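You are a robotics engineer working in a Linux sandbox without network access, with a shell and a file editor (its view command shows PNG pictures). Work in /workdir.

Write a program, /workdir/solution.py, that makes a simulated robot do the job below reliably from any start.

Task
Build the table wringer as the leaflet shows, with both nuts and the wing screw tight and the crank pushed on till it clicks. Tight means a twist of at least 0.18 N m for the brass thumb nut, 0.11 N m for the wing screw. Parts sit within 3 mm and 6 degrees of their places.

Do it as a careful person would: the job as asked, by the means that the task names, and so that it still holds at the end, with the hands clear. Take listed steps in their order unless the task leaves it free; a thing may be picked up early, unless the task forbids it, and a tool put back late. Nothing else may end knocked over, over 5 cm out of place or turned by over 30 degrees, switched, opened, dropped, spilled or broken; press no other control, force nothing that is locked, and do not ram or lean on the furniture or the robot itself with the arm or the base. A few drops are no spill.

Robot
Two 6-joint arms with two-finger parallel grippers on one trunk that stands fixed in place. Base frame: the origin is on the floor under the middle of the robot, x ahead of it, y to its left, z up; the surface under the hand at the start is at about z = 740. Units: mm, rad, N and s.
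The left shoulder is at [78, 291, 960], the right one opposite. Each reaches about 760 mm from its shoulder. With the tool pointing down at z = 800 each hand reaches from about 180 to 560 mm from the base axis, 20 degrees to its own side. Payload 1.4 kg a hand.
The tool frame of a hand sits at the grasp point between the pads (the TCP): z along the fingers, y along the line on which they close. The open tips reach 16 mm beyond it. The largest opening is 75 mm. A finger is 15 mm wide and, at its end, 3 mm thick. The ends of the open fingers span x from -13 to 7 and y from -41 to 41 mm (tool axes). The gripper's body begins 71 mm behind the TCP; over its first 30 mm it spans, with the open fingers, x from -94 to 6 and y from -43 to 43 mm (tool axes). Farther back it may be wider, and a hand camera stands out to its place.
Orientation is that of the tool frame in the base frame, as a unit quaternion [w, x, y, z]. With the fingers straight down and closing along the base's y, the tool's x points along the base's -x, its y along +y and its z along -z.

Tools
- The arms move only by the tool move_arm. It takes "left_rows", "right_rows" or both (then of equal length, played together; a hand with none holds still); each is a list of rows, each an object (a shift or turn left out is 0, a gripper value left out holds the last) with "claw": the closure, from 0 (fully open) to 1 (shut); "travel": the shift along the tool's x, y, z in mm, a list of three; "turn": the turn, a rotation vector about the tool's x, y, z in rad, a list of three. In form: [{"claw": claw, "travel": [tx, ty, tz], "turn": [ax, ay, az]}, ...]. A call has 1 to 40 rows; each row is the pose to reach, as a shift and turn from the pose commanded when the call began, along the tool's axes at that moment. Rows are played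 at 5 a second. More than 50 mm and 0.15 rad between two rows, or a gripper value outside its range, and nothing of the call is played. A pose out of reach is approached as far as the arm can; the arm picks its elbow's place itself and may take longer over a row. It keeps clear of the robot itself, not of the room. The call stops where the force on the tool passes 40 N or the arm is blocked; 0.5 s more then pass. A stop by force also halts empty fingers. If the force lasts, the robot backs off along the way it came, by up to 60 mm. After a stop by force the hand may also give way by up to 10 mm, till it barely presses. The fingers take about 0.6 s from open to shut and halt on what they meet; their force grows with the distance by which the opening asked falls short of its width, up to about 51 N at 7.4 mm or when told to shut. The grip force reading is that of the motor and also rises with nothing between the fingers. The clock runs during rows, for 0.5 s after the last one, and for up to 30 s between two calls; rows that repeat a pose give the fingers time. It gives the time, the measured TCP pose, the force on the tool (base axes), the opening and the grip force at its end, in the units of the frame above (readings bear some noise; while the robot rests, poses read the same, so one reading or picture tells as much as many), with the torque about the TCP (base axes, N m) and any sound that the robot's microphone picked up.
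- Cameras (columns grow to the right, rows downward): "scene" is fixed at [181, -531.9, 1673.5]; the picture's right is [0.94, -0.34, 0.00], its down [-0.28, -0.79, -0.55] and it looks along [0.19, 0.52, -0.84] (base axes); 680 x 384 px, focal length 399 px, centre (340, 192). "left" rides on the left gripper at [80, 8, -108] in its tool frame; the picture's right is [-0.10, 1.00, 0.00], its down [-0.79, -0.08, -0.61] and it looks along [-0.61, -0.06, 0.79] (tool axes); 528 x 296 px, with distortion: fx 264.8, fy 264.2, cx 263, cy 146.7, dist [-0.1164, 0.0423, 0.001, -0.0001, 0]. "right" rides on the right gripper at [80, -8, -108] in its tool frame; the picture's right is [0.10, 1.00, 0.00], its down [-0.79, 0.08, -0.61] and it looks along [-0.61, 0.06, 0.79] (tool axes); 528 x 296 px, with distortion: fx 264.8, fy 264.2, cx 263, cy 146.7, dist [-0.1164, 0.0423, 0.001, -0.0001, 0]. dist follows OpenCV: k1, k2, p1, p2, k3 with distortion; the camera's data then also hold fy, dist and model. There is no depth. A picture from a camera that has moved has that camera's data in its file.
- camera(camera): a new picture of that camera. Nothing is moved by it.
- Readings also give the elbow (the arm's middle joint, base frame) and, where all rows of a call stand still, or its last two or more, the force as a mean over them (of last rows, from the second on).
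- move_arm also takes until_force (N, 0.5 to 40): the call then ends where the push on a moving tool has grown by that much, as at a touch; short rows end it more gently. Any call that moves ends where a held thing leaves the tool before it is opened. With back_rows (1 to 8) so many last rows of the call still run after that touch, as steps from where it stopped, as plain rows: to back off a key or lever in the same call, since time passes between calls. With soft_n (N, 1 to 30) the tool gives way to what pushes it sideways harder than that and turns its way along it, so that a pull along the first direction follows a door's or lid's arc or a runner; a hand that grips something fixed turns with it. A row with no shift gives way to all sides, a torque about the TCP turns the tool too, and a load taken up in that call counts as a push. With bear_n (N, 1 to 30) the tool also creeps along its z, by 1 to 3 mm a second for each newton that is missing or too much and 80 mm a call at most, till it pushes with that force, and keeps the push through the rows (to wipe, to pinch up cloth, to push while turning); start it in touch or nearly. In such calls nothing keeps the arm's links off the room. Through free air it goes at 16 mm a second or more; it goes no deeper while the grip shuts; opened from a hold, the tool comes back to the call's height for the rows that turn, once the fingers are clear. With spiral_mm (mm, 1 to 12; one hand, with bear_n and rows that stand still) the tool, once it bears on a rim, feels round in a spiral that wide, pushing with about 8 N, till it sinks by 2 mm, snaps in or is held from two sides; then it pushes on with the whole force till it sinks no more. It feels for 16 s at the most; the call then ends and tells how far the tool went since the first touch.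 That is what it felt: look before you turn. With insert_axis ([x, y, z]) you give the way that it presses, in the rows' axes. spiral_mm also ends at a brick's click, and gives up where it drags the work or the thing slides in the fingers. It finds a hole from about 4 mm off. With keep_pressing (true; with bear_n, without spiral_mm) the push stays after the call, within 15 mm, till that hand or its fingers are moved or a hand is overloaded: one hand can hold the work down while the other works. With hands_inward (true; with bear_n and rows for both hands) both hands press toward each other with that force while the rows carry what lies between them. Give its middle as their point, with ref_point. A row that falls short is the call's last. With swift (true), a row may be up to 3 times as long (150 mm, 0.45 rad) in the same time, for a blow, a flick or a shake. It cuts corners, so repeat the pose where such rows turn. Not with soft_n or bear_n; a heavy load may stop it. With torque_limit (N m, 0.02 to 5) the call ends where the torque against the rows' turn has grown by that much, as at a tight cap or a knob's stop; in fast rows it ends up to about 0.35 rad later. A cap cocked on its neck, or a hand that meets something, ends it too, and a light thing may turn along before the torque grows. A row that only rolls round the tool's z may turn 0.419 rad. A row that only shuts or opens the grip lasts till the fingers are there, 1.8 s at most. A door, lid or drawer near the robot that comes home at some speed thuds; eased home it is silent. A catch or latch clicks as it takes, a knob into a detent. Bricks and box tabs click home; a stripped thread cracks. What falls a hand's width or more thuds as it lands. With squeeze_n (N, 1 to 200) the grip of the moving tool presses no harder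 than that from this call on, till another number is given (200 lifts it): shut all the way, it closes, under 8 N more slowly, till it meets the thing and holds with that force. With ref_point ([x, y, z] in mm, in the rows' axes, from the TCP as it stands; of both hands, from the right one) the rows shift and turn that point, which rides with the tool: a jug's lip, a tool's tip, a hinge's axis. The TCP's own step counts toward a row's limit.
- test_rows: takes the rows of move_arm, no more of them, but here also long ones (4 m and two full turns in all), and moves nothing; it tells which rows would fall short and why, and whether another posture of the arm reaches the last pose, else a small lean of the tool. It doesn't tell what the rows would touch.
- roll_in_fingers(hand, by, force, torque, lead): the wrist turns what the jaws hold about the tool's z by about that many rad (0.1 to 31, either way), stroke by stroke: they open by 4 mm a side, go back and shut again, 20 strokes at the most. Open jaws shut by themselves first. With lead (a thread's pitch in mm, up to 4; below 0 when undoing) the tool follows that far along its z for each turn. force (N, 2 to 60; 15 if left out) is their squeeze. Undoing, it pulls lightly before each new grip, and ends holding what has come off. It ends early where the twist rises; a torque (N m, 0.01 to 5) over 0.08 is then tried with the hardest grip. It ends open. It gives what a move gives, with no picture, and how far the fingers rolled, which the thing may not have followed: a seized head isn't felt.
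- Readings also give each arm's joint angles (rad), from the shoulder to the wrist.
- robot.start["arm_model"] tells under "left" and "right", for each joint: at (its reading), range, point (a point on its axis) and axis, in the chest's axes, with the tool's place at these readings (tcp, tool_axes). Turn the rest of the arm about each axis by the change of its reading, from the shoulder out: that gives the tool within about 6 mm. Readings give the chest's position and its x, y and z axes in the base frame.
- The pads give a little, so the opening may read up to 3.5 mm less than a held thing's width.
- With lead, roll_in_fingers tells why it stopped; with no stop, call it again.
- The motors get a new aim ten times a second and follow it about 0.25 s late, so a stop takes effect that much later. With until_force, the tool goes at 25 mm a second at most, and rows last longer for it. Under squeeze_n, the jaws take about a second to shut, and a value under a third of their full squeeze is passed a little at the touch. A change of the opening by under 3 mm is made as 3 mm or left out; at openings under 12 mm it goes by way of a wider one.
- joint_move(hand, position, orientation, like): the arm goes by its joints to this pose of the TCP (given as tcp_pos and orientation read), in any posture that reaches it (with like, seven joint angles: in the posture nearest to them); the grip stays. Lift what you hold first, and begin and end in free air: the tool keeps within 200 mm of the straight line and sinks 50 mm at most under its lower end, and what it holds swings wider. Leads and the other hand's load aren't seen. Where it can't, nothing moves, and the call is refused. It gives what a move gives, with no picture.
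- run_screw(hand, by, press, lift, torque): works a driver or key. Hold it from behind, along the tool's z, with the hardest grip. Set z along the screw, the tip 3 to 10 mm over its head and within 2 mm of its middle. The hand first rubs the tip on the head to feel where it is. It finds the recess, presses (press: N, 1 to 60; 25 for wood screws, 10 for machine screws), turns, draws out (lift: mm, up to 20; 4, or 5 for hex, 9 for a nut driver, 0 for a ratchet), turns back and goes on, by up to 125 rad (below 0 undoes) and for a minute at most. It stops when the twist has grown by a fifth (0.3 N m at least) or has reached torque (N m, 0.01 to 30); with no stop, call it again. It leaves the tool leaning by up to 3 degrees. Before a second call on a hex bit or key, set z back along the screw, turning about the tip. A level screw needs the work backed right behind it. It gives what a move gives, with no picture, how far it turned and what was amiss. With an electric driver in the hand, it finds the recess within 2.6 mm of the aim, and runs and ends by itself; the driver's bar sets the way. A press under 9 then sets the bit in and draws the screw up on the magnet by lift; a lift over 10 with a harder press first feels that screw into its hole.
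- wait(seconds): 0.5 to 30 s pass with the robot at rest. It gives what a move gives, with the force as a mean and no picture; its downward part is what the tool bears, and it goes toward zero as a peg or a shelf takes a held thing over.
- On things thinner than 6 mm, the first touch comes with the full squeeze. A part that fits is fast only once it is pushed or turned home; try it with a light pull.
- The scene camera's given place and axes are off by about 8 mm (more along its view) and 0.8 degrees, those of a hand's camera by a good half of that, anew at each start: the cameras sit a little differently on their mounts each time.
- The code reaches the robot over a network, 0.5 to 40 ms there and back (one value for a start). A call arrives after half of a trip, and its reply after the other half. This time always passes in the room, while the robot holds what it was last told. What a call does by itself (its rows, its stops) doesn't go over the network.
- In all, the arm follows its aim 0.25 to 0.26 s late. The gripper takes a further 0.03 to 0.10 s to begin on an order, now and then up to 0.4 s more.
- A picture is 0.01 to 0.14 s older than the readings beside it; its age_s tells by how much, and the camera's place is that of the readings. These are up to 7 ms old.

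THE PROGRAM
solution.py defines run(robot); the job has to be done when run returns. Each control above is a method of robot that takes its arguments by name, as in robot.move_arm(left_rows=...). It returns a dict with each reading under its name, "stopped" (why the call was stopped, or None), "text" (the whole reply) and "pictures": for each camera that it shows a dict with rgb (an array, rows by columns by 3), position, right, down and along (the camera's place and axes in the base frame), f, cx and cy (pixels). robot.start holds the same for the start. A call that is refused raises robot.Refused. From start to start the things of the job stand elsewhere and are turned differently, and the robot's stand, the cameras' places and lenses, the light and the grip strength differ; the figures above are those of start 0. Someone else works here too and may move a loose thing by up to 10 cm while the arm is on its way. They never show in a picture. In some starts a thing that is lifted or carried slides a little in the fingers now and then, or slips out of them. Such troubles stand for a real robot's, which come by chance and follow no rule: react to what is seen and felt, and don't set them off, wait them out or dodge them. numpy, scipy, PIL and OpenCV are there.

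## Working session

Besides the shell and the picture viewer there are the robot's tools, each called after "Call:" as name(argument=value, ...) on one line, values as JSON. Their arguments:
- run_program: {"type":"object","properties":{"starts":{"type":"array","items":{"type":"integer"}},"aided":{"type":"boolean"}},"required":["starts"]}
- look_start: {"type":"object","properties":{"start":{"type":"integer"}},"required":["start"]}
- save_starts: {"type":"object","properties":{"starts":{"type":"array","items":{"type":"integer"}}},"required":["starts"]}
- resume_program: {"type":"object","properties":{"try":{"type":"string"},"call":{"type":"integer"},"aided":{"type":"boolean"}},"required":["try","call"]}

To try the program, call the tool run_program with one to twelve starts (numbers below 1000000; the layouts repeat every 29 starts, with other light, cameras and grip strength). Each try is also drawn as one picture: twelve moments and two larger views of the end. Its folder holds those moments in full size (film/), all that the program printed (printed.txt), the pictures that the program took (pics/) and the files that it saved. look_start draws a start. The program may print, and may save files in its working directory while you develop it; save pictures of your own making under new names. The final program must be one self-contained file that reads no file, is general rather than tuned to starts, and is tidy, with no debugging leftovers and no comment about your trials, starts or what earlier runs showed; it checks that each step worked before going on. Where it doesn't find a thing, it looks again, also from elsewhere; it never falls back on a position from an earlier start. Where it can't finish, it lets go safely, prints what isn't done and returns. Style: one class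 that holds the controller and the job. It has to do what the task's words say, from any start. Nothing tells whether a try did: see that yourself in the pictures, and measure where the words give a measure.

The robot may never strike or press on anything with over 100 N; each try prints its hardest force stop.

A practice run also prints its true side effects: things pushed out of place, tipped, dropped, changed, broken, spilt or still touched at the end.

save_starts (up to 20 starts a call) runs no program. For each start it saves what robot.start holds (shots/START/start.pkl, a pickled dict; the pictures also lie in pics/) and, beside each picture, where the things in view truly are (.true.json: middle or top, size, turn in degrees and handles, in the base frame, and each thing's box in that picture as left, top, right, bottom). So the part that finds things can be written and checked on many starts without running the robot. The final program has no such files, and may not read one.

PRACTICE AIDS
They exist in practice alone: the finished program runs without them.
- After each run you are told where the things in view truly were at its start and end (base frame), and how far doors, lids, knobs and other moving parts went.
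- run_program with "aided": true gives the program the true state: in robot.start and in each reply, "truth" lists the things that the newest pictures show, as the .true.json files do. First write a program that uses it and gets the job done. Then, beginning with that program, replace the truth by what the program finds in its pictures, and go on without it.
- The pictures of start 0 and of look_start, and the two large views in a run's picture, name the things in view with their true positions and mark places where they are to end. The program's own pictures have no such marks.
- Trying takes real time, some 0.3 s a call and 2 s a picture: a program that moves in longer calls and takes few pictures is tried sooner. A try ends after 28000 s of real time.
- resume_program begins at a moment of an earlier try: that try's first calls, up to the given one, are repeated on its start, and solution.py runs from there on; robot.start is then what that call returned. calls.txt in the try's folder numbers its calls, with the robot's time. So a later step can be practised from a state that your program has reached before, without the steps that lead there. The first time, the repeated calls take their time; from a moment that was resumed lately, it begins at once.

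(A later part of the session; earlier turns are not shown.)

```bash
cd /workdir && cat src/i_motion.py src/j_plan.py
```

```text
    # -- moving: an order is a pose as the motors read it, all other poses are true ones --------

    def call(self, control, **arguments):
        try:
            self.reply = getattr(self.robot, control)(**arguments)
        except self.robot.Refused as refusal:
            raise Setback(f"a move was refused: {refusal}") from None
        self.clicked |= any(sound in str(self.reply.get("heard")) for sound in ("click", "snap"))
        return self.reply

    def reading(self, hand):
        T = shift(self.reply[hand + "_tcp_pos"])
        T[:3, :3] = Rotation.from_quat(np.roll(self.reply[hand + "_orientation"], -1)).as_matrix()
        return T

    def width(self, hand):
        return self.reply[hand + "_width"]

    def truly(self, hand, order):
        return true_tool(hand, inverse(hand, order)[0], self.errors[hand])

    def tool(self, hand):
        return self.truly(hand, self.reading(hand))

    def aim(self, hand, T, rounds=3):
        """The order that brings the tool to a pose."""
        order = T
        for _ in range(rounds):
            q = inverse(hand, order)[0]
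            order = T @ inv(true_tool(hand, q, self.errors[hand])) @ forward(hand, q)
        return order

    def reach(self, hand, T):
        return inverse(hand, self.aim(hand, T, 1))[1]

    def play(self, hand, orders, opening=None, hold=2, **options):
        """Plays orders as rows; tells whether they ran to their end."""
        orders = list(orders) + [orders[-1]] * hold
        while orders:
            steps = untwist(inv(self.order[hand]) @ np.array(orders[:40]))
            count = int(np.argmax(np.r_[norm(steps[:, 3:]) > 2.3, True]))
            rows = [{"travel": v[:3].tolist(), "turn": v[3:].tolist()} for v in steps[:count]]
            if opening is not None:
                self.opening[hand] = opening
                rows[0]["claw"] = float(1 - opening / OPEN)
            if self.call("move_arm", **{hand + "_rows": rows}, **options)["stopped"]:
                self.order[hand] = self.reading(hand)
                if self.load[hand] and "left the tool" in self.reply["stopped"]:
                    self.lose(hand)
                return False
            self.order[hand], orders = orders[count - 1], orders[count:]
        return True

    def lose(self, hand):
        """Notes that a thing has fallen from the fingers."""
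        thing = self.load[hand]
        thing.pose, thing.hand, thing.lost = self.tool(hand) @ thing.held, None, True
        self.load[hand] = None
        raise Setback(f"the {thing.kind} slipped from the fingers")

    def line(self, start, orders, step):
        """Rows from one order through others, at most `step` apart."""
        rows = [start]
        for order, mm in zip(orders, np.broadcast_to(step, len(orders))):
            v = untwist(inv(rows[-1]) @ order)
            count = max(norm(v[:3]) / mm, norm(v[3:]) / min(0.11, mm / 120), 1)
            rows += list(between(rows[-1], order, int(np.ceil(count))))
        return rows[1:]

    def move(self, hand, poses, step=25.0, **options):
        """Goes straight through one or more poses."""
        orders = self.aim(hand, np.reshape(poses, (-1, 4, 4)))
        return self.play(hand, self.line(self.order[hand], orders, step), **options)

    def settle(self, hand):
        """In free air the reading tells where the order truly leads."""
        self.order[hand] = between(self.order[hand], self.reading(hand), 2)[0]

    def relax(self, hand):
        """Takes the strain out of an arm that holds something fixed."""
        self.play(hand, self.line(self.order[hand], [shift(0, 0, -1) @ self.reading(hand)], 6))

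    def set_fingers(self, hand, opening, **options):
        self.play(hand, [self.order[hand]], float(np.clip(opening, 0, OPEN)), hold=1, **options)

    def look(self, hand):
        pic = picture(self.robot.camera(camera=hand)["pictures"][hand])
        pic.hand, pic.q = hand, inverse(hand, pic.given @ inv(self.given[hand]))[0]
        pic.hidden = hand_mask(pic, self.mount[hand], self.width(hand))
        return pic

    # -- clearance and paths --------------------------------------------------------------------

    def balls(self, hand, tools, opening):
        """The centres (for each tool pose) and the radii of the balls round a hand and its arm."""
        own, frames = hand_balls(hand, round(opening)), links(hand, inverse(hand, tools)[0])
        arm = np.stack([apply(frames[link], centre) for link, centre, _ in ARM_BALLS], -2)
        return (np.concatenate([apply(tools, own[:, :3]), arm], -2),
                np.r_[own[:, 3], [radius for *_, radius in ARM_BALLS]])

    def gaps(self, points, but=()):
        """How far points (in groups) are from the things on the table."""
        gap = np.full(points.shape[:-1], FAR)
        low, high = points.min(-2), points.max(-2)
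        for thing in self.things:
            if thing.hand or thing.lost or any(thing is other for other in but):
                continue
            corners = apply(thing.pose, thing.model.corners)
            a, b = corners.min(0) - FAR, corners.max(0) + FAR
            rows = np.flatnonzero(((high > a) & (low < b)).all(-1))
            i, j = np.nonzero(((points[rows] > a) & (points[rows] < b)).all(-1))
            near = rows[i], j
            gap[near] = np.minimum(gap[near], distance(thing.model, apply(inv(thing.pose), points[near])))
        return gap

    def clearance(self, hand, tools, opening, but=(), load=None, alone=False):
        """The least gap round the hand, and what it holds, at each of a stack of poses."""
        centres, radii = self.balls(hand, tools, opening)
        if load:
            centres = np.concatenate([centres, apply(tools @ load.held, skin(load.kind))], 1)
            radii = np.r_[radii, np.zeros(len(skin(load.kind)))]
        x, y, z = np.moveaxis(centres, -1, 0)
        body = np.min([np.maximum(np.maximum(x - 163, z - 862), abs(y) - 490), np.hypot(x - 30, y) - 70,
                       np.maximum(np.hypot(x - 60, abs(y) - 300) - 75, z - 1040)], 0)
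        camera = apply(inv(links(hand, inverse(hand, tools)[0])[0]) @ tools, (87, 0, -117))
        floor = (z - radii).min(1) - TABLE
        gap = np.min([(self.gaps(centres, but) - radii).min(1), 3 * (body - radii).min(1),
                      2 * (norm(camera[:, :2]) - 65), floor + 5 * np.clip(floor - 1, 0, 1)], 0)
        if alone:
            return gap
        others, sizes = self.balls(OTHER[hand], self.tool(OTHER[hand]), OPEN)
        others = others[sizes > 20][None, :, None] - centres[:, None, radii > 20]
        return np.minimum(gap, (norm(others) - 115).min((1, 2)))

    def route(self, hand, goal, wanted):
        """Rows on a clear way to a pose, or None. Two trees of paths grow till they meet."""
        load = self.load[hand]
        opening = self.width(hand) if load else self.opening[hand]
        ends = np.array([self.truly(hand, self.order[hand]), goal])
        room = self.clearance(hand, ends, opening, load=load)
        start, end = inverse(hand, np.array([self.order[hand], self.aim(hand, goal)]))[0]

        def extend(a, b):
            q = np.linspace(a, b, int(joint_span(a, b) / 18) + 2)[1:]
            tools = true_tool(hand, q, self.errors[hand])
            gap = self.clearance(hand, tools, opening, load=load)
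            away = norm(tools[:, None, :3, 3] - ends[:, :3, 3])
            clear = gap >= np.minimum((np.minimum(room, 12) - 2 + 0.15 * away).min(1), wanted)
            return Record(q=q[:np.argmin(np.r_[clear, False])], gap=gap, whole=clear.all())

        trees, path = ([[start]], [[end]]), [start, end] if extend(start, end).whole else None
        for turn, target in enumerate(self.postures(hand, start, end) if path is None else ()):
            for tree in trees[::1 - 2 * (turn % 2)]:
                chain = tree[np.argmin(joint_span(np.array([c[-1] for c in tree]), target))]
                grown = extend(chain[-1], target)
                if not len(grown.q):
                    break
                target = grown.q[-1 if grown.whole else len(grown.q) * 2 // 3]
                tree.append(chain + [target])
            else:
                if grown.whole:
                    path = trees[0][-1] + trees[1][-1][-2::-1]
                    break
        if path is None:
            return None
        for _ in range(24 * (len(path) > 2)):
            i, j = sorted(self.random.choice(len(path) - 1, 2, replace=False))
            a, b = (path[k] + (path[k + 1] - path[k]) * self.random.random() for k in (i, j))
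            if extend(a, b).whole:
                path = path[:i + 1] + [a, b] + path[j + 1:]
        q = np.concatenate([[start]] + [np.linspace(a, b, int(joint_span(a, b) / 12) + 2)[1:]
                                        for a, b in zip(path, path[1:])])
        return self.pace(hand, q, self.clearance(hand, true_tool(hand, q, self.errors[hand]),
                                                 opening, load=load))

    def postures(self, hand, start, end, count=300):
        """Random joint angles above the way between two postures, the first ones near to it."""
        share = np.clip(self.random.uniform(-0.4, 1.4, (count, 1)), 0, 1)
        spread = np.minimum(0.4 + np.arange(count) / 80, 1.6)[:, None]
        noise = self.random.normal(size=(count, 6)) * spread * (40, 40, 0, 0.2, 0.2, 0.35)
        noise[:, 2] = self.random.uniform(20, 260, count)
        q = inverse(hand, shift(noise[:, :3]) @ forward(hand, start + share * (end - start))
                    @ twist(noise * (0, 0, 0, 1, 1, 1)))[0]
        q[:, 3] = np.minimum(q[:, 3], 1.45)
        return q[inverse(hand, forward(hand, q))[1] > 0.05]

    @staticmethod
    def pace(hand, q, gap):
        """Spreads rows over a path of joint angles, the closer the less room there is."""
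        tools = forward(hand, q)
        v = untwist(inv(tools[:-1]) @ tools[1:])
        step = np.clip(1.3 * np.minimum(gap[1:], gap[:-1]), 12, 44)
        rows = np.r_[0, np.cumsum(np.maximum(norm(v[:, :3]) / step, norm(v[:, 3:]) / 0.1) + 1e-6)]
        at = np.linspace(0, rows[-1], int(rows[-1]) + 2)[1:]
        return forward(hand, np.stack([np.interp(at, rows, joint) for joint in q.T], 1))

    def travel(self, hand, goal, opening=None):
        """Goes to a pose in free air; the other hand makes room first."""
        if norm(self.reading(OTHER[hand])[:3, 3] - PARKED[OTHER[hand]][:3, 3]) > 60:
            self.go(OTHER[hand], PARKED[OTHER[hand]])
        self.go(hand, goal, opening)

    def go(self, hand, goal, opening=None):
        """The fingers narrow as the hand sets out, and widen only once it is there."""
        narrow = None if opening is None else min(opening, self.opening[hand])
        self.opening[hand] = self.opening[hand] if narrow is None else narrow
        for wanted in (20, 12, 6):
            rows = self.route(hand, goal, wanted)
            if rows is not None:
                break
        else:
            raise Setback(f"the {hand} hand finds no clear way")
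        if not self.play(hand, self.line(self.order[hand], rows, 48), narrow, 2 * (narrow == opening)):
            raise Setback(f"the {hand} hand was stopped: {self.reply['stopped']}")
        if narrow != opening:
            self.set_fingers(hand, opening)

    # -- choosing grips, and ways to bring a part from one place to another ---------------------

    @staticmethod
    def resting(thing, pose, cost=0.0):
        """A place from which a thing is lifted, or on which it is set down."""
        poses = pose @ ALIKE.get(thing.kind, HALF_TURNS)
        return Record(pose=pose, poses=poses, ends=poses, cost=cost, costs=np.zeros(len(poses)),
                      way=np.outer((0, 15, 35, 55), (0, 0, 1)), slack=10, allowed=True, rated=None)

    def source(self, thing):
        """The place where a thing is now, on the table or in the frame."""
        place = self.resting(thing, thing.pose)
        if thing.seat:
            rise = np.linspace(0, thing.seat.free - self.height(thing), 6)
            place.way, place.slack = np.outer(rise, self.frame.pose[:3, :3] @ thing.seat.axis), 6
        return place

    def seating(self, spot):
        """The place of a part in the frame."""
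        pose, axis = self.frame.pose @ spot.pose, self.frame.pose[:3, :3] @ spot.axis
        swings = np.arange(0, 91, 10) * DEG
        turns = {"screw": ANY_TURN, "crank": spin("x", swings)}.get(
            spot.kind, ALIKE.get(spot.kind, HALF_TURNS))
        k, drop = grid(range(len(turns)), spot.drops)
        ends = pose @ turns[k]
        way = np.outer(np.linspace(0, spot.free, int(spot.free / 18) + 2), axis)
        allowed = abs(GRIPS["screw"].tilts) <= 50 if spot.kind == "screw" else True
        return Record(pose=pose, poses=shift(np.outer(drop, axis)) @ ends, ends=ends, cost=0.0,
                      costs=1.8 * swings[k] if spot.kind == "crank" else drop / 30, way=way, slack=6,
                      allowed=allowed, rated=None)

    @staticmethod
    def backed(tools, mm):
        """Tool poses drawn back upward, as far as that is square to the fingers' closing."""
        across = tools[..., :3, 1]
        return shift(mm * unit((0, 0, 1) - across * across[..., 2:])) @ tools

    def rate(self, thing, place, exact=True):
        """Finds what each grip costs at a place, for each hand, and in which of its poses."""
        grip, kept = GRIPS[thing.kind], (thing.pose, thing.hand)
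        thing.pose, thing.hand = place.pose, None
        drop = norm(place.poses[:, :3, 3] - place.ends[:, :3, 3])[:, None]
        share = np.maximum(1 - drop / np.maximum(norm(place.way), 1e-6), 0)
        tools = (shift(share[..., None] * place.way) @ place.poses[:, None])[:, None] @ grip.poses[:, None]
        costs = []
        for hand in HANDS:
            ends = np.stack([tools[:, :, 0], tools[:, :, -1], self.backed(tools[:, :, 0], 35)])
            margin = self.reach(hand, ends).min(0)
            cost = np.where((margin > 0.01) & place.allowed, place.costs[:, None] + grip.costs / 2
                            + 2 * np.maximum(1 - margin / 0.2, 0) ** 2 + POOR * (margin < 0.04), np.inf)
            if exact:
                self.add_clearance(hand, thing, tools, cost, grip.width + place.slack)
            else:
                low = apply(tools[:, :, 0], hand_balls(hand, round(grip.width))[::3, :3])[..., 2].min(-1)
                cost[low < TABLE + 2] = np.inf
            costs.append(cost)
        thing.pose, thing.hand = kept
        place.rated, place.best, place.exact = np.min(costs, 1), np.argmin(costs, 1), exact
        return place

    def add_clearance(self, hand, thing, tools, cost, opening):
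        """Adds a cost for lack of room, wherever that may decide between the poses of a grip."""
        done = np.zeros(cost.shape, bool)
        while True:
            best = cost.argmin(0), np.arange(cost.shape[1])
            todo = ~done[best] & np.isfinite(cost[best])
            if not todo.any():
                return
            pick = best[0][todo], best[1][todo]
            paths = np.concatenate([tools[pick], *(self.backed(tools[pick][:, :1], mm)
                                                   for mm in (15, 35))], 1)
            gap = self.clearance(hand, paths[:, 0], opening, [thing], alone=True)
            gap[self.clearance(hand, paths[:, 0], opening, alone=True) < 1] = -FAR
            clear = gap > -0.5
            if clear.any():
                rest = self.clearance(hand, paths[clear, 1:].reshape(-1, 4, 4), opening, [thing], alone=True)
                gap[clear] = np.minimum(gap[clear], rest.reshape(clear.sum(), -1).min(1))
            cost[pick] += np.where(gap > -0.5, 3 * np.maximum(1 - gap / 7, 0) ** 2 + POOR * (gap < 1.5), np.inf)
            done[pick] = True

    def pick_cost(self, thing):
        return self.rate(thing, self.source(thing)).rated.min()

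    def rough_hold(self, thing):
        """The best of the rough holds on a thing, as a hand and a tool pose; None if there is none."""
        holds, best = TUGS.get(thing.kind), (np.inf, None)
        for hand in HANDS if holds else ():
            tools = thing.pose @ inv(LYING.get(thing.kind, np.eye(4))) @ holds.poses
            margin = self.reach(hand, np.stack([tools, self.backed(tools, 35)])).min(0)
            costs = np.where(margin > 0.01, holds.costs + 4 * np.maximum(1 - margin / 0.15, 0) ** 2, np.inf)
            order = np.argsort(costs)[:np.isfinite(costs).sum()]
            for chunk in np.array_split(order, len(order) // 100 + 1):
                if len(chunk) and costs[chunk[0]] < best[0]:
                    gap = np.min([self.clearance(hand, self.backed(tools[chunk], mm), holds.width, alone=True)
                                  for mm in (0, 15, 35)], 0)
                    cost = costs[chunk] + np.where(gap > 1, 2 * np.maximum(1 - gap / 7, 0) ** 2, np.inf)
                    if cost.min() < best[0]:
                        best = cost.min(), (hand, tools[chunk[cost.argmin()]])
        return best[1]

    def handy(self, thing):
        """Whether a hand can get hold of a thing in some way."""
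        return np.isfinite(self.pick_cost(thing)) or self.rough_hold(thing) is not None

    def tug_way(self, thing, hand, tool, lift):
        """The shift along the table that brings a roughly held thing to the best place."""
        length, heading = grid(np.arange(30, 241, 30), np.arange(24) * 15 * DEG)
        ways = np.c_[length * np.cos(heading), length * np.sin(heading), 0 * length]
        steps = shift(ways[:, None] * np.r_[1:7, 6][:, None] / 6 + np.outer(np.arange(7) < 6, (0, 0, lift)))
        points = apply(thing.pose, skin(thing.kind, 16))
        room = self.gaps(apply(steps, points).reshape(-1, len(points), 3), [thing]).min(1).reshape(-1, 7)
        now = self.gaps(points[None], [thing]).min()
        good = (room.min(1) > min(now - 2, 15)) & (room[:, -1] > 15)
        good &= apply_planes(self.table, apply(steps[:, -1], points)).max(1) < -10
        good &= self.reach(hand, steps @ tool).min(1) > 0.01
        choices, kept = [], thing.pose
        spans = norm(apply(steps[:, -1] @ kept, thing.model.middle)[:, :2] - shoulder(hand)[:2])
        wish = np.maximum(abs(spans - 370) - 90, 0) / 25 + length / 150 - np.minimum(room[:, -1], 45) / 30
        for k in np.argsort(np.where(good, wish, np.inf))[:min(good.sum(), 25)]:
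            if self.clearance(hand, steps[k] @ tool, TUGS[thing.kind].width, [thing], alone=True).min() > 1:
                thing.pose = steps[k, -1] @ kept
                choices.append((min(self.pick_cost(thing), 8) + wish[k], k))
        thing.pose = kept
        if not choices:
            raise Setback(f"there is no room to move the {thing.kind}")
        return ways[min(choices)[1]]

    def free_spots(self, thing, keep_clear=(), room=22, spacing=30):
        """Poses on the table where a thing has room, with the room that it has there."""
        folds = FOLDS.get(thing.kind, 2)
        turns = np.arange(0, 2 * np.pi / folds - 0.01, spacing * DEG) if folds else [0]
        x, y, yaw = grid(np.arange(190, 640, spacing), np.arange(-600, 601, spacing), turns)
        lying = LYING.get(thing.kind, np.eye(4))
        poses = flat(x, y, yaw) @ shift(-apply(lying, thing.model.middle) * (1, 1, 0)) @ lying
        points = apply(lying, skin(thing.kind, 20)) * (1, 1, 0) + (0, 0, 8)
        points = apply(poses @ inv(lying), np.unique(points.round(), axis=0))
        gap = np.minimum(self.gaps(points, [thing]), 10 - apply_planes(self.table, points)).min(1)
        for frames, zone in keep_clear:
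            for frame in frames:
                gap = np.minimum(gap, outside(apply(inv(frame), points), zone).min(1) - 5)
        return poses[gap > room], gap[gap > room]

    def perches(self, thing):
        """Places on top of the screw's holder, where a finger can get under a board's edge."""
        poses = self.all_of("holder")[0].pose @ spin("z", np.arange(4) * 90 * DEG) @ shift(0, 12, 37.5)
        gaps = self.gaps(apply(poses, thing.model.points[::8]), [thing] + self.all_of("holder"))
        return [self.resting(thing, pose, 0.5) for pose in poses[gaps.min(1) > 10]]

    def stopovers(self, thing, room=22, spacing=30):
        """Places on which a thing may be set down to be gripped anew."""
        poses, gap = self.free_spots(thing, (), room, spacing)
        xy = apply(poses, thing.model.middle)[:, :2]
        spans = np.array([norm(xy - shoulder(hand)[:2]) for hand in HANDS])
        places, taken = [], np.zeros(len(poses), bool)
        for wish in (spans.max(0), abs(spans[0] - 330), spans.max(0), abs(spans[1] - 330)) * 3:
            if not taken.all():
                k = np.argmin(np.where(taken, np.inf, wish - 2 * np.minimum(gap, 45)))
                here = (norm(xy - xy[k]) < 1) & ~taken
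                places += [self.resting(thing, pose, 0.5 + max(22 - size, 0) / 4)
                           for pose, size in zip(poses[here], gap[here])]
                taken |= norm(xy - xy[k]) < 50
        return places + (self.perches(thing) if thing.kind == "board" else [])

    def chain(self, thing, places):
        """The cheapest way from the first of some places to the second: its cost and its legs."""
        while True:
            rated = np.array([place.rated.ravel() + place.cost for place in places])
            legs = rated[:, None] + rated + 2
            costs, before = dijkstra(legs.min(-1), indices=0, return_predecessors=True)
            if before[1] < 0:
                return np.inf, []
            chain = [1]
            while chain[0]:
                chain.insert(0, before[chain[0]])
            if all(places[k].exact for k in chain):
                break
            for k in chain:
                if not places[k].exact:
                    self.rate(thing, places[k])
        found = []
        for a, b in zip(chain, chain[1:]):
            side, k = np.unravel_index(legs[a, b].argmin(), places[a].rated.shape)
            found.append(Record(hand=HANDS[side], grip=GRIPS[thing.kind].poses[k], cost=legs[a, b].min(),
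                                start=places[a], first=places[a].best[side, k],
                                end=places[b], last=places[b].best[side, k]))
        return costs[1], found

    def plan(self, thing, goal):
        """The legs (hand, grip, from, to) that bring a thing to a place at the least cost."""
        places = [self.rate(thing, self.source(thing)), self.rate(thing, goal)]
        if not np.isfinite(goal.rated).any():
            raise Setback(f"the place of the {thing.kind} is out of reach")
        cost, legs = self.chain(thing, places)
        for enough, room, spacing in ((6, 22, 30), (2 * POOR, 9, 15)) if self.movable(thing) else ():
            if cost > enough:
                places += [self.rate(thing, place, False) for place in self.stopovers(thing, room, spacing)]
                cost, legs = self.chain(thing, places)
        if not legs:
            raise Setback(f"no grips lead the {thing.kind} to its place")
        return legs
```

```bash
cd /workdir && cat src/l_hands.py src/fz_grips.py
```

```text
    # -- picking up and putting down ------------------------------------------------------------

    def approach(self, hand, target, tolerance=1.2, tries=3, step=4.0):
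        """Goes slowly to a pose, and makes up for what the readings say is missing."""
        if not self.move(hand, target, step, hold=1):
            raise Setback(f"the {hand} hand was stopped: {self.reply['stopped']}")
        for _ in range(tries):
            miss = target[:3, 3] - self.tool(hand)[:3, 3]
            if norm(miss) < tolerance:
                break
            self.play(hand, [shift(0.6 * miss * min(1, 4 / norm(miss))) @ self.order[hand]], hold=1)

    def pick(self, thing, leg):
        hand, width = leg.hand, GRIPS[thing.kind].width
        turn = inv(leg.start.pose) @ leg.start.poses[leg.first]

        def target():
            return thing.pose @ turn @ leg.grip

        openings = np.minimum(width + np.array([24, 17, 10, 7]), OPEN)
        room = [self.clearance(hand, np.array([target(), self.backed(target(), 20)]), w, [thing]).min()
                for w in openings]
        opening = openings[np.argmax(np.minimum(room, 5))]
        self.travel(hand, self.backed(target(), 40), opening)
        self.find_again(thing, hand)
        self.move(hand, self.backed(target(), 16), 12, hold=0)
        self.approach(hand, target(), 1.8, 2)
        self.set_fingers(hand, 0)
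        if not width - 4.5 < self.width(hand) < width + 2.5:
            self.set_fingers(hand, opening)
            self.move(hand, self.backed(target(), 40), 10)
            self.doubt(thing, 12, 0.15)
            raise Setback(f"the grip on the {thing.kind} missed")
        held = inv(self.tool(hand)) @ thing.pose @ turn
        slip = untwist(held @ leg.grip) * (1, 0, 1, 0, 1, 0)
        thing.held = thing.gripped = twist(slip) @ inv(leg.grip)
        if not thing.seat:
            thing.home = self.resting(thing, thing.pose)
        thing.hand, thing.seat, thing.grip, self.load[hand] = hand, None, leg.grip, thing
        self.move(hand, shift(leg.start.way[1:]) @ target(), [8] + [20] * (len(leg.start.way) - 2))
        self.check_load(hand, self.look(hand))

    def tug(self, thing):
        """Brings a thing that has no proper grip to a better place, by a rough hold."""
        hand, tool = self.rough_hold(thing)
        opening, pressed, grip = TUGS[thing.kind].width, thing.kind in FLAT_THINGS, inv(thing.pose) @ tool
        lift = 60 if thing.model.radius < 70 else 0
        way = self.tug_way(thing, hand, tool, lift)
        self.travel(hand, self.backed(tool, 35), opening)
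        self.find_again(thing, hand)
        tool = thing.pose @ grip
        self.move(hand, self.backed(tool, 14), 12, hold=0)
        self.approach(hand, tool, 1.8, 2)
        if pressed:
            tool = shift(0, 0, -5 - self.clearance(hand, tool[None], opening, alone=True)[0]) @ tool
        else:
            self.set_fingers(hand, 0)
        if self.width(hand) > 0.6 or thing.kind == "pan":
            self.move(hand, shift([(0, 0, lift), way + (0, 0, lift), way]) @ tool, (6, 10, 6))
            thing.pose = shift(way) @ thing.pose
        self.set_fingers(hand, opening)
        self.move(hand, self.backed(self.truly(hand, self.order[hand]), np.array([[15], [70]])), (6, 15))
        thing.lost = True
        self.collect([self.look(hand)])
        self.recover()

    def find_again(self, thing, hand):
        """Measures the thing that a hand is about to take."""
        self.settle(hand)
        self.loosen(thing, 1.5, 1.5 / thing.model.radius)
        if not self.locate(self.look(hand), thing, 0.65, insist=True).good:
            thing.lost = True
            raise Setback(f"the {thing.kind} is not where it was")

    def check_load(self, hand, pic):
        """Finds how the thing sits in the fingers; tells whether it could be made out."""
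        thing, back, others = self.load[hand], inv(self.mount[hand]), self.occluders(pic, self.load[hand])
        J = untwist(inv(thing.gripped) @ twist(1e-4 * np.eye(6)) @ thing.gripped).T / 1e-4
        spread = J @ np.diag(np.array([1.5, 0.3, 1.2, 0.012, 0.04, 0.012]) ** 2) @ J.T + thing.model.slack
        fit = fit_edges(pic, thing.model, back @ thing.gripped, spread, others, back @ thing.held,
                        (5, 3, 2.5))
        for scale in (1, 2):
            if fit.share < 0.85 - 0.1 * scale:
                x, z, turn = grid(np.arange(-9, 9.1, 1.5), np.arange(-4.5, 15.1, 1.5),
                                  np.arange(-15, 15.1, 1.5) * scale / np.clip(thing.model.radius, 40, 60))
                slides = inv(thing.held) @ shift(x, 0, z) @ about((0, 0, 8), spin("y", turn)) @ thing.held
                other = seek(pic, thing.model, back @ thing.held, slides, spread, others)
                if other.share > max(fit.share + 0.15, 0.65):
                    fit, thing.gripped = other, self.mount[hand] @ other.T
        if fit.share > 0.6:
            thing.held = self.mount[hand] @ fit.T
        return fit

    def let_go(self, hand, pose, slack, doubt=(2.0, 0.03)):
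        """Opens the fingers and draws back; the thing is then expected at a pose."""
        thing = self.load[hand]
        self.set_fingers(hand, self.width(hand) + slack + 2)
        thing.pose, thing.hand, self.load[hand] = pose, None, None
        self.doubt(thing, *doubt)
        tool = self.truly(hand, self.order[hand])
        self.move(hand, [self.backed(tool, 14), self.backed(tool, 38)], [6, 15], hold=1)

    def set_down(self, thing, place, pose):
        """Lays a thing down level; one that has turned too far in the fingers, on its lowest edge."""
        hand = thing.hand
        self.travel(hand, shift(place.way[-1]) @ pose @ thing.grip)
        self.settle(hand)
        self.check_load(hand, self.look(hand))
        target = pose @ inv(thing.held)
        if not self.feasible(hand, np.array([target, self.backed(target, 35)]), 0.01):
            target = pose @ thing.grip
            low = [apply(T, thing.model.corners)[:, 2].min() for T in (pose, target @ thing.held)]
            target = shift(0, 0, max(low[0] - low[1], 0)) @ target
        self.move(hand, shift(0, 0, 12) @ target, 12, hold=0)
        self.move(hand, shift(0, 0, -1) @ target, 4, hold=1)
        self.let_go(hand, place.pose, 10, (3, 0.05))
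        self.locate(self.look(hand), thing)

    def feasible(self, hand, tools, margin=0.04):
        """Whether a hand, as it is, can take all of some poses."""
        return (self.reach(hand, tools).min() > margin
                and self.clearance(hand, tools, self.width(hand), alone=True).min() > 0)

    def put_back(self, thing):
        """Sets a thing down where it was taken from, or else on any place that the grip allows."""
        for place in [thing.home] + (self.stopovers(thing) if self.movable(thing) else []):
            for pose in place.poses:
                if self.feasible(thing.hand, shift(place.way) @ pose @ thing.grip):
                    return self.set_down(thing, place, pose)
        raise Setback(f"there is no place to put down the {thing.kind}")

# ---------------------------------------------------------------------------------------------
# How each part may be gripped, and where it belongs.

def grips(points, yaws, tilts, width, depths=(9,), leans=(0,), best=10):
    """Tool poses in a part's axes that pinch it at a depth beyond the TCP; angles in degrees."""
    k, yaw, tilt, lean, depth = grid(range(len(points)), yaws, tilts, leans, depths)
    at = np.array(points, float)[k]
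    poses = (shift(at) @ spin("z", yaw * DEG) @ spin("x", lean * DEG) @ spin("y", -tilt * DEG)
             @ DOWN @ shift(0, 0, -depth))
    return Record(poses=poses, width=width, tilts=tilt, leans=lean, costs=(
        ((tilt - best) / 45) ** 2 + (at[:, 0] / 50) ** 2 + abs(lean) / 30 + (depth - depths[0]) / 4))


def joined(*sets):
    return Record(width=sets[0].width, **{key: np.concatenate([vars(one)[key] for one in sets])
                                          for key in ("poses", "tilts", "leans", "costs")})


def clear_of_crank(choice, opening, back=0):
    """Those of some tool poses at which the fingers, drawn back along x, are clear of the crank."""
    balls = hand_balls("left", opening)
    centres = apply(shift(back, 0, 0) @ choice.poses, balls[:, :3])
    gaps = distance(SHAPES["crank"], centres.reshape(-1, 3)).reshape(len(centres), -1) - balls[:, 3]
    return Record(**{key: value[gaps.min(1) > 2] if np.ndim(value) else value
                     for key, value in vars(choice).items()})


def pushes():
    """Tool poses in the crank's axes that put the edge of the shut fingertips on the end of its hub."""
    side, slope, roll = grid(np.arange(-120, 121, 20), np.arange(15, 76, 10), np.arange(0, 360, 30))
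    turns = spin("x", side * DEG) @ spin("z", -slope * DEG) @ spin("y", -90 * DEG) @ spin("z", roll * DEG)
    tips = (1, 0, 16) - np.clip(4 * turns[:, 0, :3], -1, 1) * (5.5, 2.8, 0)
    return clear_of_crank(Record(poses=shift(21.4, 0, 0) @ turns @ shift(-tips), costs=slope / 60), 0, 4)


PUSHES = pushes()
TILTS = (-30, -20, -10, 0, 10, 20, 30, 38, 45)
ROLLER_GRIPS = grips([(x, 0, 0) for x in (-40, -20, 0, 20, 40)], (0, 180), TILTS[1:], 44, (4, 9, 12))
GRIPS = {
    "pan": grips([(x, 48.6, 13) for x in (-43, -20, 0, 20, 43)], (0, 180), TILTS[1:], 2.7),
    "bearing": grips([(0, 0, 15)], (90,), TILTS, 25.2, best=0),
    "wooden roller": ROLLER_GRIPS,
    "top roller": ROLLER_GRIPS,
    "block": grips([(0, 0, 21)], (90,), TILTS, 24.8),
    "spring": grips([(0, 0, 19)], (0,), TILTS, 12, (6,)),
    "beam": grips([(x, 0, 12) for x in (-20, 0, 20)], (0,), TILTS, 54, (7,)),
    "collar": grips([(0, 0, 10.5)], (0,), TILTS[1:], 19, (9.5,)),
    "nut": grips([(0, 0, 13)], (0,), TILTS[1:], 26.7, (7,)),
    "screw": grips([(0, 0, 51.5)], (90,), (-90, -70, -50, -42, 0, 42, 50, 70, 90), 49, (12,), best=0),
    "board": joined(
        grips([(x, 0, 10.5) for x in (-40, -20, 0, 20, 40)], (0,), TILTS[1:], 50, (9.5,)),
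        *(grips([(x, 0, 6) for x in (-15, 0, 15)], (0,), (0, 15, 30, 45), 50, (depth,), (-lean, lean))
          for lean, depth in ((25, 2), (32, -1)))),
    "guide": grips([(0, 0, 15)], (0,), TILTS, 20.2, (7,)),
    "crank": clear_of_crank(grips([(15.4, y, 0) for y in range(21, 42, 4)], (90, -90),
                                  (-45, -38) + TILTS + (50,), 7.5, (9, 12)), 16),
}


def tugs(points, opening, depths=(7, 10, 13)):
    return grips(points, range(0, 360, 15), (-30, -20, -10, 0, 15, 30, 40, 45, 49, 52, 55),
                 opening, depths)


def ring(radius, z):
    return [(0, 0, z), (radius, 0, z), (-radius, 0, z), (0, radius, z), (0, -radius, z)]


# Rough holds on things as they lie, for those that are out of the reach of all proper grips. The
# flat ones are not pinched, but drawn along under the fingertips.
TUGS = {
    "pan": tugs([(x, y, 13) for s in SIGNS for x, y in ((87.5 * s, 0), (0, 48.6 * s))], 30),
    "bearing": tugs(ring(5, 13), 52), "block": tugs(ring(5, 20), 52), "nut": tugs(ring(4, 13), 45),
    "collar": tugs(ring(3, 10), 38), "guide": tugs(ring(3, 16), 40),
    "spring": tugs([(x, 0, 12) for x in (-45, 0, 45)], 34, (10, 13)),
    "screw": tugs([(0, 10, 7.8), (0, -8, 7.8)], 74, (11, 13)),
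    "crank": tugs([(10, 0, 12), (15, 30, 12), (45, 60, 12)], 48),
    "beam": tugs([(x, y, 23) for x in (-70, -30, 30, 70) for y in (-15, 0, 15)], 24, (16,)),
    "board": tugs([(x, y, 19) for x in (-40, -20, 0, 20, 40) for y in (-14, 0, 14)], 24, (16,)),
}
FLAT_THINGS = ("beam", "board")
# What a grip costs that is only a last resort.
POOR = 10

# The motions that leave a part as it was.
HALF_TURNS, ANY_TURN = spin("z", np.array([0, np.pi])), spin("z", np.arange(24) * 15 * DEG)
ROLLS = spin("x", np.array([0, -9, 9, -17, 17, -24, 24, -31, 31]) * DEG)
ALIKE = {"wooden roller": ROLLS, "top roller": ROLLS, "crank": np.eye(4)[None],
         "collar": ANY_TURN, "nut": ANY_TURN, "guide": ANY_TURN}


def seat(kind, x, y, z, touches, free, drops=(0,), rest=0, bias=0, axis=(0, 0, 1)):
    """A part's place in the frame. It may catch at the heights `touches`, is clear of all at the
    height `free`, and may be let go `drops` above its place and `bias` along x from it; a thread
    holds it up by `rest`."""
    level = np.dot((x, y, z), axis)
    return Record(kind=kind, pose=shift(x, y, z) @ spin("x", -90 * DEG * axis[0]), drops=drops,
                  touches=np.subtract(touches, level), free=free - level, rest=rest,
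                  bias=np.array([bias, 0, 0]), axis=np.array(axis, float))


STEPS = [
    [seat("pan", 0, 0, 12, (173, 116, 86, 35), 232, (0, 8, 16, 25))],
    [seat("bearing", 100 * s, 0, 56, (173,), 226, (20, 30, 40, 50, 60, 70), bias=s) for s in SIGNS],
    [seat("wooden roller", 0, 0, 78, (179, 99), 232, (0, 8))],
    [seat("top roller", 0, 0, 122, (179,), 232)],
    [seat("block", 100 * s, 0, 122, (173, 165), 226, (12, 18, 26), bias=s) for s in SIGNS],
    [seat("spring", 0, 0, 142, (173, 148), 222)],
    [seat("beam", 0, 0, 173, (217.5,), 232)],
    [seat("collar", *stud, 189, (217.5,), 232) for stud in STUDS],
    [seat("nut", *stud, 201, (217.5,), 232, rest=9) for stud in STUDS],
    [seat("screw", 0, 0, 162, (193.1,), 208, rest=12)],
    [seat("board", 0, PIN_Y, 86, (97,), 112), seat("board", 0, -PIN_Y, 86, (116,), 131)],
    [seat("guide", PIN_X * s, -PIN_Y, 98, (116,), 131) for s in SIGNS],
    [seat("crank", 118.5, 0, 78, (138,), 160, axis=(1, 0, 0))],
]
# Shifts across the way in, for further tries at a part that catches.
ASIDES = ((0, 0), (0, 0), (2.5, 0), (-2.5, 0), (0, 2.5), (0, -2.5))
# Where a threaded part is pinched to be turned, the angle after which it looks the same to the
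# fingers, and the twist (N m) to which it is brought.
PITCH = 1.25
THREADS = {"nut": Record(height=13, depth=7, opening=42, sector=5 * DEG, twist=0.3),
           "screw": Record(height=51.5, depth=7, opening=64, sector=90 * DEG, twist=0.2)}

# The frame is too heavy to be carried or dragged, but one end of it can be lifted and swung round.
# From these stations (x, yaw and a range of y) the arms reach all of its seats.
STATIONS = np.array([flat(x, y, yaw * DEG) for x, yaws, first, last in (
    (350, (35, 215), -140, 10), (350, (46, 226), -140, 120), (350, (55, 235), -180, 220),
    (364, (28,), -130, 240), (378, (34, 214), -130, 10), (378, (45, 225), -180, 240),
    (378, (55, 64, 235, 244), -180, 70), (406, (35, 215), 30, 240), (406, (46, 226), -180, 10),
    (406, (57, 237), -180, 70), (436, (50, 230), -200, -150), (436, (35, 215), 130, 240))
    for yaw in yaws for y in range(first, last + 1, 25)])
CHEEKS = np.array([(100.0, 0, 0), (-100.0, 0, 0)])
CHEEK_GRIPS = (grips([(100, 17 * s, 158) for s in SIGNS], (90, -90), (0, 20, 35), 15),
               grips([(100, 0, 158)], (0, 180), (0, 20, 35), 53.2))
HEAVE = 30
FOOTPRINT, WORK_ZONE = (-124.6, 115, 69.3), (-155, 205, 100)
FIXTURES = ("leaflet", "cradle", "holder")


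def apart(poses, others):
    """For two stacks of the frame's poses, how far its two cheeks have to go from one to the other."""
    a, b = ((apply(T, CHEEKS) @ (1, 1j, 0)).astype("c8") for T in (poses, others))
    return abs(a[:, None, 0] - b[:, 0]) + abs(a[:, None, 1] - b[:, 1])


def swinging(end, angle, shares):
    """The frame's motion while one end swings; it turns on the leading corner of the other."""
    x, y = np.where(end > 0, FOOTPRINT[0], FOOTPRINT[1]), 55 * end * np.sign(angle)
    return about(np.stack([x, y, 0 * x], -1), spin("z", angle * shares))


def thing_at(kind, pose):
    return Record(kind=kind, model=SHAPES[kind], pose=pose, hand=None, seat=None, sits=False,
                  lost=False)


# The things to be found, the larger ones first, and the first views of each hand.
GROUPS = [{"beam": 1, "pan": 1, "wooden roller": 1, "spring": 1}, {"top roller": 1},
          {"board": 2, "crank": 1},
          {"holder": 1, "screw": 1, "block": 2, "bearing": 2, "nut": 2, "guide": 2, "collar": 2}]
VIEWS = [(240, 480, 1020, 20, 3), (330, 480, 1060, 15, 15), (330, 400, 1025, 85, 0),
         (330, 200, 1025, 60, 0), (330, 120, 1060, -15, 15), (240, 130, 1020, -20, 3),
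         (330, 330, 1025, -80, 0), (300, 520, 1020, -60, 0)]


CELLS = np.stack(grid(np.arange(170, 730, 20), np.arange(-720, 721, 20), TABLE + 8), 1)
```

```bash
cd /workdir && cat src/m_walk.py; ls runs | tail -20
```

```text
    # -- bringing the frame within reach --------------------------------------------------------

    def suits(self, pose):
        """Whether the pan and the rollers, from where they lie, can be brought to a frame at a pose."""
        kept, gaps = (self.things, self.frame), self.gaps_round_frame(pose, WORK_ZONE)
        staying = [thing for thing, gap in zip(self.things, gaps) if gap > 0 and thing is not self.frame]
        self.frame = thing_at("frame", pose)
        self.things = [self.frame] + staying
        try:
            for (spot,), thing in product((STEPS[0], STEPS[2], STEPS[3]), staying):
                if thing.kind == spot.kind and not (self.movable(thing) and self.pick_cost(thing) > POOR):
                    if max(leg.cost for leg in self.plan(thing, self.seating(spot))) > POOR:
                        return False
            return True
        except Setback:
            return False
        finally:
            self.things, self.frame = kept

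    def stranded(self, pose):
        """The things that the frame would screen off at a pose; None if it can't be built there."""
        kept, screened = (self.things, self.frame), []
        self.frame = thing_at("frame", pose)
        self.things = [self.frame] + [thing for thing in self.things if thing.kind in FIXTURES]
        try:
            for spot in (spot for step in STEPS for spot in step):
                part = thing_at(spot.kind, pose @ spot.pose)
                self.things.append(part)
                costs = self.rate(part, self.seating(spot)).rated
                if (costs.min() > 4 or (spot.kind in THREADS and not self.turning(part, spot))
                        or (spot.kind == "crank" and not self.pushing(part, spot))):
                    return None
                if spot.kind == "board" and not any(
                        (costs + self.rate(part, place).rated).min() < 8 for place in self.perches(part)):
                    return None
                screened += [thing for thing in kept[0] if thing.kind == spot.kind
                             and norm((thing.pose - pose)[:2, 3]) < 330 and not self.handy(thing)]
        finally:
            self.things, self.frame = kept
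        return screened if all(map(self.movable, screened)) and self.suits(pose) else None

    @staticmethod
    def movable(thing):
        """Whether a thing may be set down elsewhere; a roller would roll away."""
        return thing.kind in GRIPS and "roller" not in thing.kind

    def gaps_round_frame(self, poses, zone):
        """How far each of the things lies outside a zone of the frame at each of some poses."""
        gaps = []
        for thing in self.things:
            points = apply(thing.pose, thing.model.points)
            points = points[points[:, 2] < TABLE + 60]
            if thing is self.frame or thing.lost or not len(points):
                gaps.append(np.full(poses.shape[:-2], FAR))
            else:
                points = points[np.unique((points[:, :2] / 15).round(), True, axis=0)[1]]
                gaps.append(outside(apply(inv(poses), points), zone).min(-1))
        return np.stack(gaps, -1)

    def least_gaps(self):
        """How near the frame may come to each thing."""
        return np.minimum(self.gaps_round_frame(self.frame.pose, FOOTPRINT) - 4, 16)

    @staticmethod
    def cheek_tools(poses, end, grips):
        """Tool poses that hold one end of the frame, for each of its poses and each grip."""
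        return (poses @ spin("z", (end < 0) * np.pi))[..., None, :, :] @ grips.poses

    def walks(self, stations):
        """Series of swings that end at one of some stations, the cheapest first."""
        fixed = np.array([not self.movable(thing) for thing in self.things])
        least, crowds = self.least_gaps(), self.gaps_round_frame(stations, WORK_ZONE) <= 0
        ends, angles = grid(SIGNS, np.r_[-50:0:5, 5:51:5] * DEG)
        motions = swinging(ends[:, None], angles[:, None], np.linspace(0, 1, 5))
        moves = [k for k in range(len(ends)) if self.swing_grip(ends[k], angles[k])]
        poses, paths = self.frame.pose[None], np.zeros((1, 0), int)
        touched, found = np.zeros((1, len(fixed)), bool), []
        while len(poses) and paths.shape[1] + 3 < min([walk.cost for walk in found] + [12]):
            node, move = grid(range(len(poses)), range(len(ends)) if paths.size else moves)
            new = poses[node] @ motions[move, -1]
            misses = apart(new, stations)
            ahead = np.float32((~touched * 1.0) @ (crowds * (1 + 50 * fixed)).T + touched.sum(1)[:, None])
            best, miss = np.argsort((misses / 100 + ahead[node]).min(1)), misses.min(1)
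            cells = np.c_[new[:, :2, 3] / (8 + 12 * (miss[:, None] > 100)), yaw_of(new) / 0.08]
            best = best[np.sort(np.unique(cells[best].round(), True, axis=0)[1])][:600]
            sweeps = poses[node[best], None] @ motions[move[best]]
            hit = self.gaps_round_frame(sweeps[:, 1:], FOOTPRINT).min(1) < least
            brink = apply_planes(self.table, apply(sweeps, CHEEKS))
            good = ~hit[:, fixed].any(1) & (brink < np.maximum(brink[:, :1] + 3, -25)).all((1, 2))
            tools = [self.cheek_tools(sweeps[good, ::2], ends[move[best[good]], None], grips)
                     for grips in CHEEK_GRIPS]
            tools = shift(0, 0, HEAVE) @ np.concatenate(tools, 2)
            good[good] = np.max([inverse(hand, tools)[1].min(1) for hand in HANDS], (0, 2)) > 0.2
            best = best[good]
            poses, paths = new[best], np.c_[paths[node[best]], move[best]]
            touched = touched[node[best]] | hit[good]
            there = np.flatnonzero(miss[best] < 40)
            for k, hit in zip(there, self.gaps_round_frame(poses[there], WORK_ZONE) <= 0):
                if not hit[fixed].any():
                    found.append(Record(
                        swings=list(zip(ends[paths[k]], angles[paths[k]])), pose=poses[k],
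                        in_way=[self.things[i] for i in np.flatnonzero(touched[k] | hit)],
                        cost=paths.shape[1] + (touched[k] | hit).sum() + miss[best[k]] / 15))
        return sorted(found, key=lambda walk: walk.cost)

    def swing_grip(self, end, angle):
        """The hand, the grip and its width that suit a swing best; None if there is none."""
        poses, choices = self.frame.pose @ swinging(end, angle, np.linspace(0, 1, 5)), []
        for hand, grips in product(HANDS, CHEEK_GRIPS):
            tools = self.cheek_tools(poses, end, grips)
            ends = self.backed(tools[[0, -1]], 60)
            margin = self.reach(hand, np.r_[shift(0, 0, HEAVE) @ tools, ends]).min(0)
            for k in np.flatnonzero(margin > 0.1):
                opening = min(grips.width + 24, OPEN)
                way = np.array([self.backed(tools[0, k], mm) for mm in (0, 20, 40, 60)])
                gap = min(self.clearance(hand, way, opening, alone=True).min(),
                          self.clearance(hand, tools[:, k], opening, [self.frame], alone=True).min())
                if gap > 4:
                    choices.append((min(margin[k], 0.35) - abs(grips.tilts[k]) / 250 + min(gap, 10) / 50,
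                                    hand, inv(poses[0]) @ tools[0, k], grips.width))
        return max(choices, key=lambda choice: choice[0])[1:] if choices else None

    def heave(self, hand, poses, end, grip):
        """Carries one end of the frame along a way, making up for what the arm gives under it."""
        tools = shift(0, 0, HEAVE) @ poses @ grip

        def lag(k):
            miss = (tools[k] - self.tool(hand))[:3, 3]
            tipping = 0.6 * (HEAVE - miss[2]) * end * poses[k, :3, 0]
            return (miss - tipping) * (1, 1, 0)

        if self.move(hand, tools[0], 6, hold=1):
            lead = lag(0)
            if self.move(hand, shift(lead) @ tools, 12):
                self.move(hand, shift(lead + np.clip(lag(-1), -12, 12)) @ tools[-1], 6)

    def swing(self, end, angle, hand, grip, width):
        """Lifts one end of the frame a little and swings it round the other."""
        opening = min(width + 24, OPEN)
        self.travel(hand, self.backed(self.frame.pose @ grip, 60), opening)
        self.settle(hand)
        if not self.anchor(self.look(hand)):
            self.refind_frame()
            return
        tool = self.frame.pose @ grip
        self.move(hand, self.backed(tool, 16), 12, hold=0)
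        self.approach(hand, tool, 2.5, 1)
        self.set_fingers(hand, 0)
        held = inv(self.tool(hand)) @ self.frame.pose
        if width - 4 < self.width(hand) < width + 6:
            self.heave(hand, self.frame.pose @ swinging(end, angle, np.linspace(0, 1, 9)), end, grip)
            rise = self.tool(hand)[2, 3] - tool[2, 3]
            self.play(hand, self.line(self.order[hand], [shift(0, 0, -rise - 6) @ self.order[hand]], 4))
        self.relax(hand)
        pose = self.tool(hand) @ held
        self.frame.pose = flat(*pose[:2, 3], yaw_of(pose))
        self.doubt(self.frame, 7, 0.06)
        self.set_fingers(hand, opening)
        self.settle(hand)
        self.move(hand, self.backed(self.truly(hand, self.order[hand]), np.array([[15], [60]])), [6, 14])
        if not self.anchor(self.look(hand)):
            self.refind_frame()

    def refind_frame(self):
        """Looks at the frame from elsewhere."""
        points = apply(self.frame.pose, self.frame.model.points[::10])
        for attempt in range(4):
            self.loosen(self.frame, 8 + 4 * attempt, 0.06)
            hand, tool = self.viewpoint(points, np.ones(len(points)))
            if hand:
                self.travel(hand, tool, 5)
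                if self.anchor(self.look(hand)):
                    return
        raise Setback("the frame is not where it should be")

    def parking(self, thing, walk):
        """A place where the frame will not come, and from which a thing can be fetched later."""
        sweep, pose = [], self.frame.pose
        for end, angle in walk.swings:
            sweep += list(pose @ swinging(end, angle, np.linspace(0, 1, 5)))
            pose = sweep[-1]
        zones = [(np.array(sweep + [pose]), FOOTPRINT), (pose[None], WORK_ZONE)]
        start, best = self.rate(thing, self.source(thing)), (POOR + 6, None)
        for room, spacing in ((22, 30), (12, 15)):
            poses, gap = self.free_spots(thing, zones, room, spacing)
            xy = apply(poses, thing.model.middle)[:, :2]
            spans = np.min([abs(norm(xy - shoulder(hand)[:2]) - 330) for hand in HANDS], 0)
            wish = spans + 0.25 * norm(xy - thing.pose[:2, 3]) - 3 * np.minimum(gap, 40)
            for k in np.argsort(wish)[:30]:
                place, kept = self.resting(thing, poses[k]), self.frame.pose
                self.frame.pose = pose
                later = self.rate(thing, place).rated.min()
                self.frame.pose = kept
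                cost = min((self.rate(thing, place).rated + start.rated).min(), 6) + later
                best = min(best, (cost, place), key=lambda b: b[0])
                if cost < 1.5:
                    break
            if best[0] < 5:
                break
        return best[1]

    def has_room(self, walk):
        """Whether all that is in the way of a walk can be put elsewhere."""
        kept = [thing.pose for thing in walk.in_way]
        try:
            for thing in walk.in_way:
                place = self.parking(thing, walk)
                if place is None:
                    return False
                thing.pose = place.pose
            return True
        finally:
            for thing, pose in zip(walk.in_way, kept):
                thing.pose = pose

    def next_walk(self):
        """The best walk for the frame, which may be none at all, with the things in its way."""
        def options():
            gaps = self.gaps_round_frame(self.frame.pose, WORK_ZONE)
            near = [thing for thing, gap in zip(self.things, gaps) if gap <= 0 and self.movable(thing)]
            yield Record(swings=[], pose=self.frame.pose, in_way=near)
            stations = STATIONS[apply_planes(self.table, apply(STATIONS, CHEEKS)).max(1) < -25]
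            for _ in range(6):
                walks = self.walks(stations) if len(stations) else []
                for _ in range(5):
                    if walks:
                        yield walks[0]
                        tried = walks[0].pose[None]
                        walks = [walk for walk in walks if apart(tried, walk.pose[None]) > 25]
                        stations = stations[apart(tried, stations)[0] > 50]

        for walk in options():
            screened = self.stranded(walk.pose)
            if screened is not None:
                things = list({id(thing): thing for thing in walk.in_way + screened}.values())
                walk.in_way = sorted(filter(self.handy, things), key=lambda thing: -thing.model.radius)
                if walk.swings:
                    sweep = self.frame.pose @ swinging(*walk.swings[0], np.linspace(0.25, 1, 4))
                    hit = self.gaps_round_frame(sweep, FOOTPRINT).min(0) < self.least_gaps()
                    things = [self.things[k] for k in np.flatnonzero(hit)]
                if all(any(thing is other for other in walk.in_way) for thing in things):
                    if self.has_room(walk):
                        return walk
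        raise Setback("no way is found to bring the frame within reach")

    def place_frame(self):
        """Walks the frame, like a cupboard, to where both arms can work on it."""
        for _ in range(16):
            walk = self.next_walk()
            for thing in walk.in_way:
                place = self.parking(thing, walk)
                if place is None:
                    raise Setback(f"there is no room for the {thing.kind}")
                self.set_down(thing, place, place.poses[self.bring(thing, place).last])
            if not walk.swings:
                return
            grip = self.swing_grip(*walk.swings[0])
            if grip:
                self.swing(*walk.swings[0], *grip)
        raise Setback("the frame does not come within reach")

027_start58
028_start58
029_start58
030_start58
031_start58
032_start58
033_start58
034_start58
035_start70
035_start71
035_start72
035_start73
036_start74
036_start75
036_start76
036_start77
036_start78
036_start79
036_start80
036_start81
```

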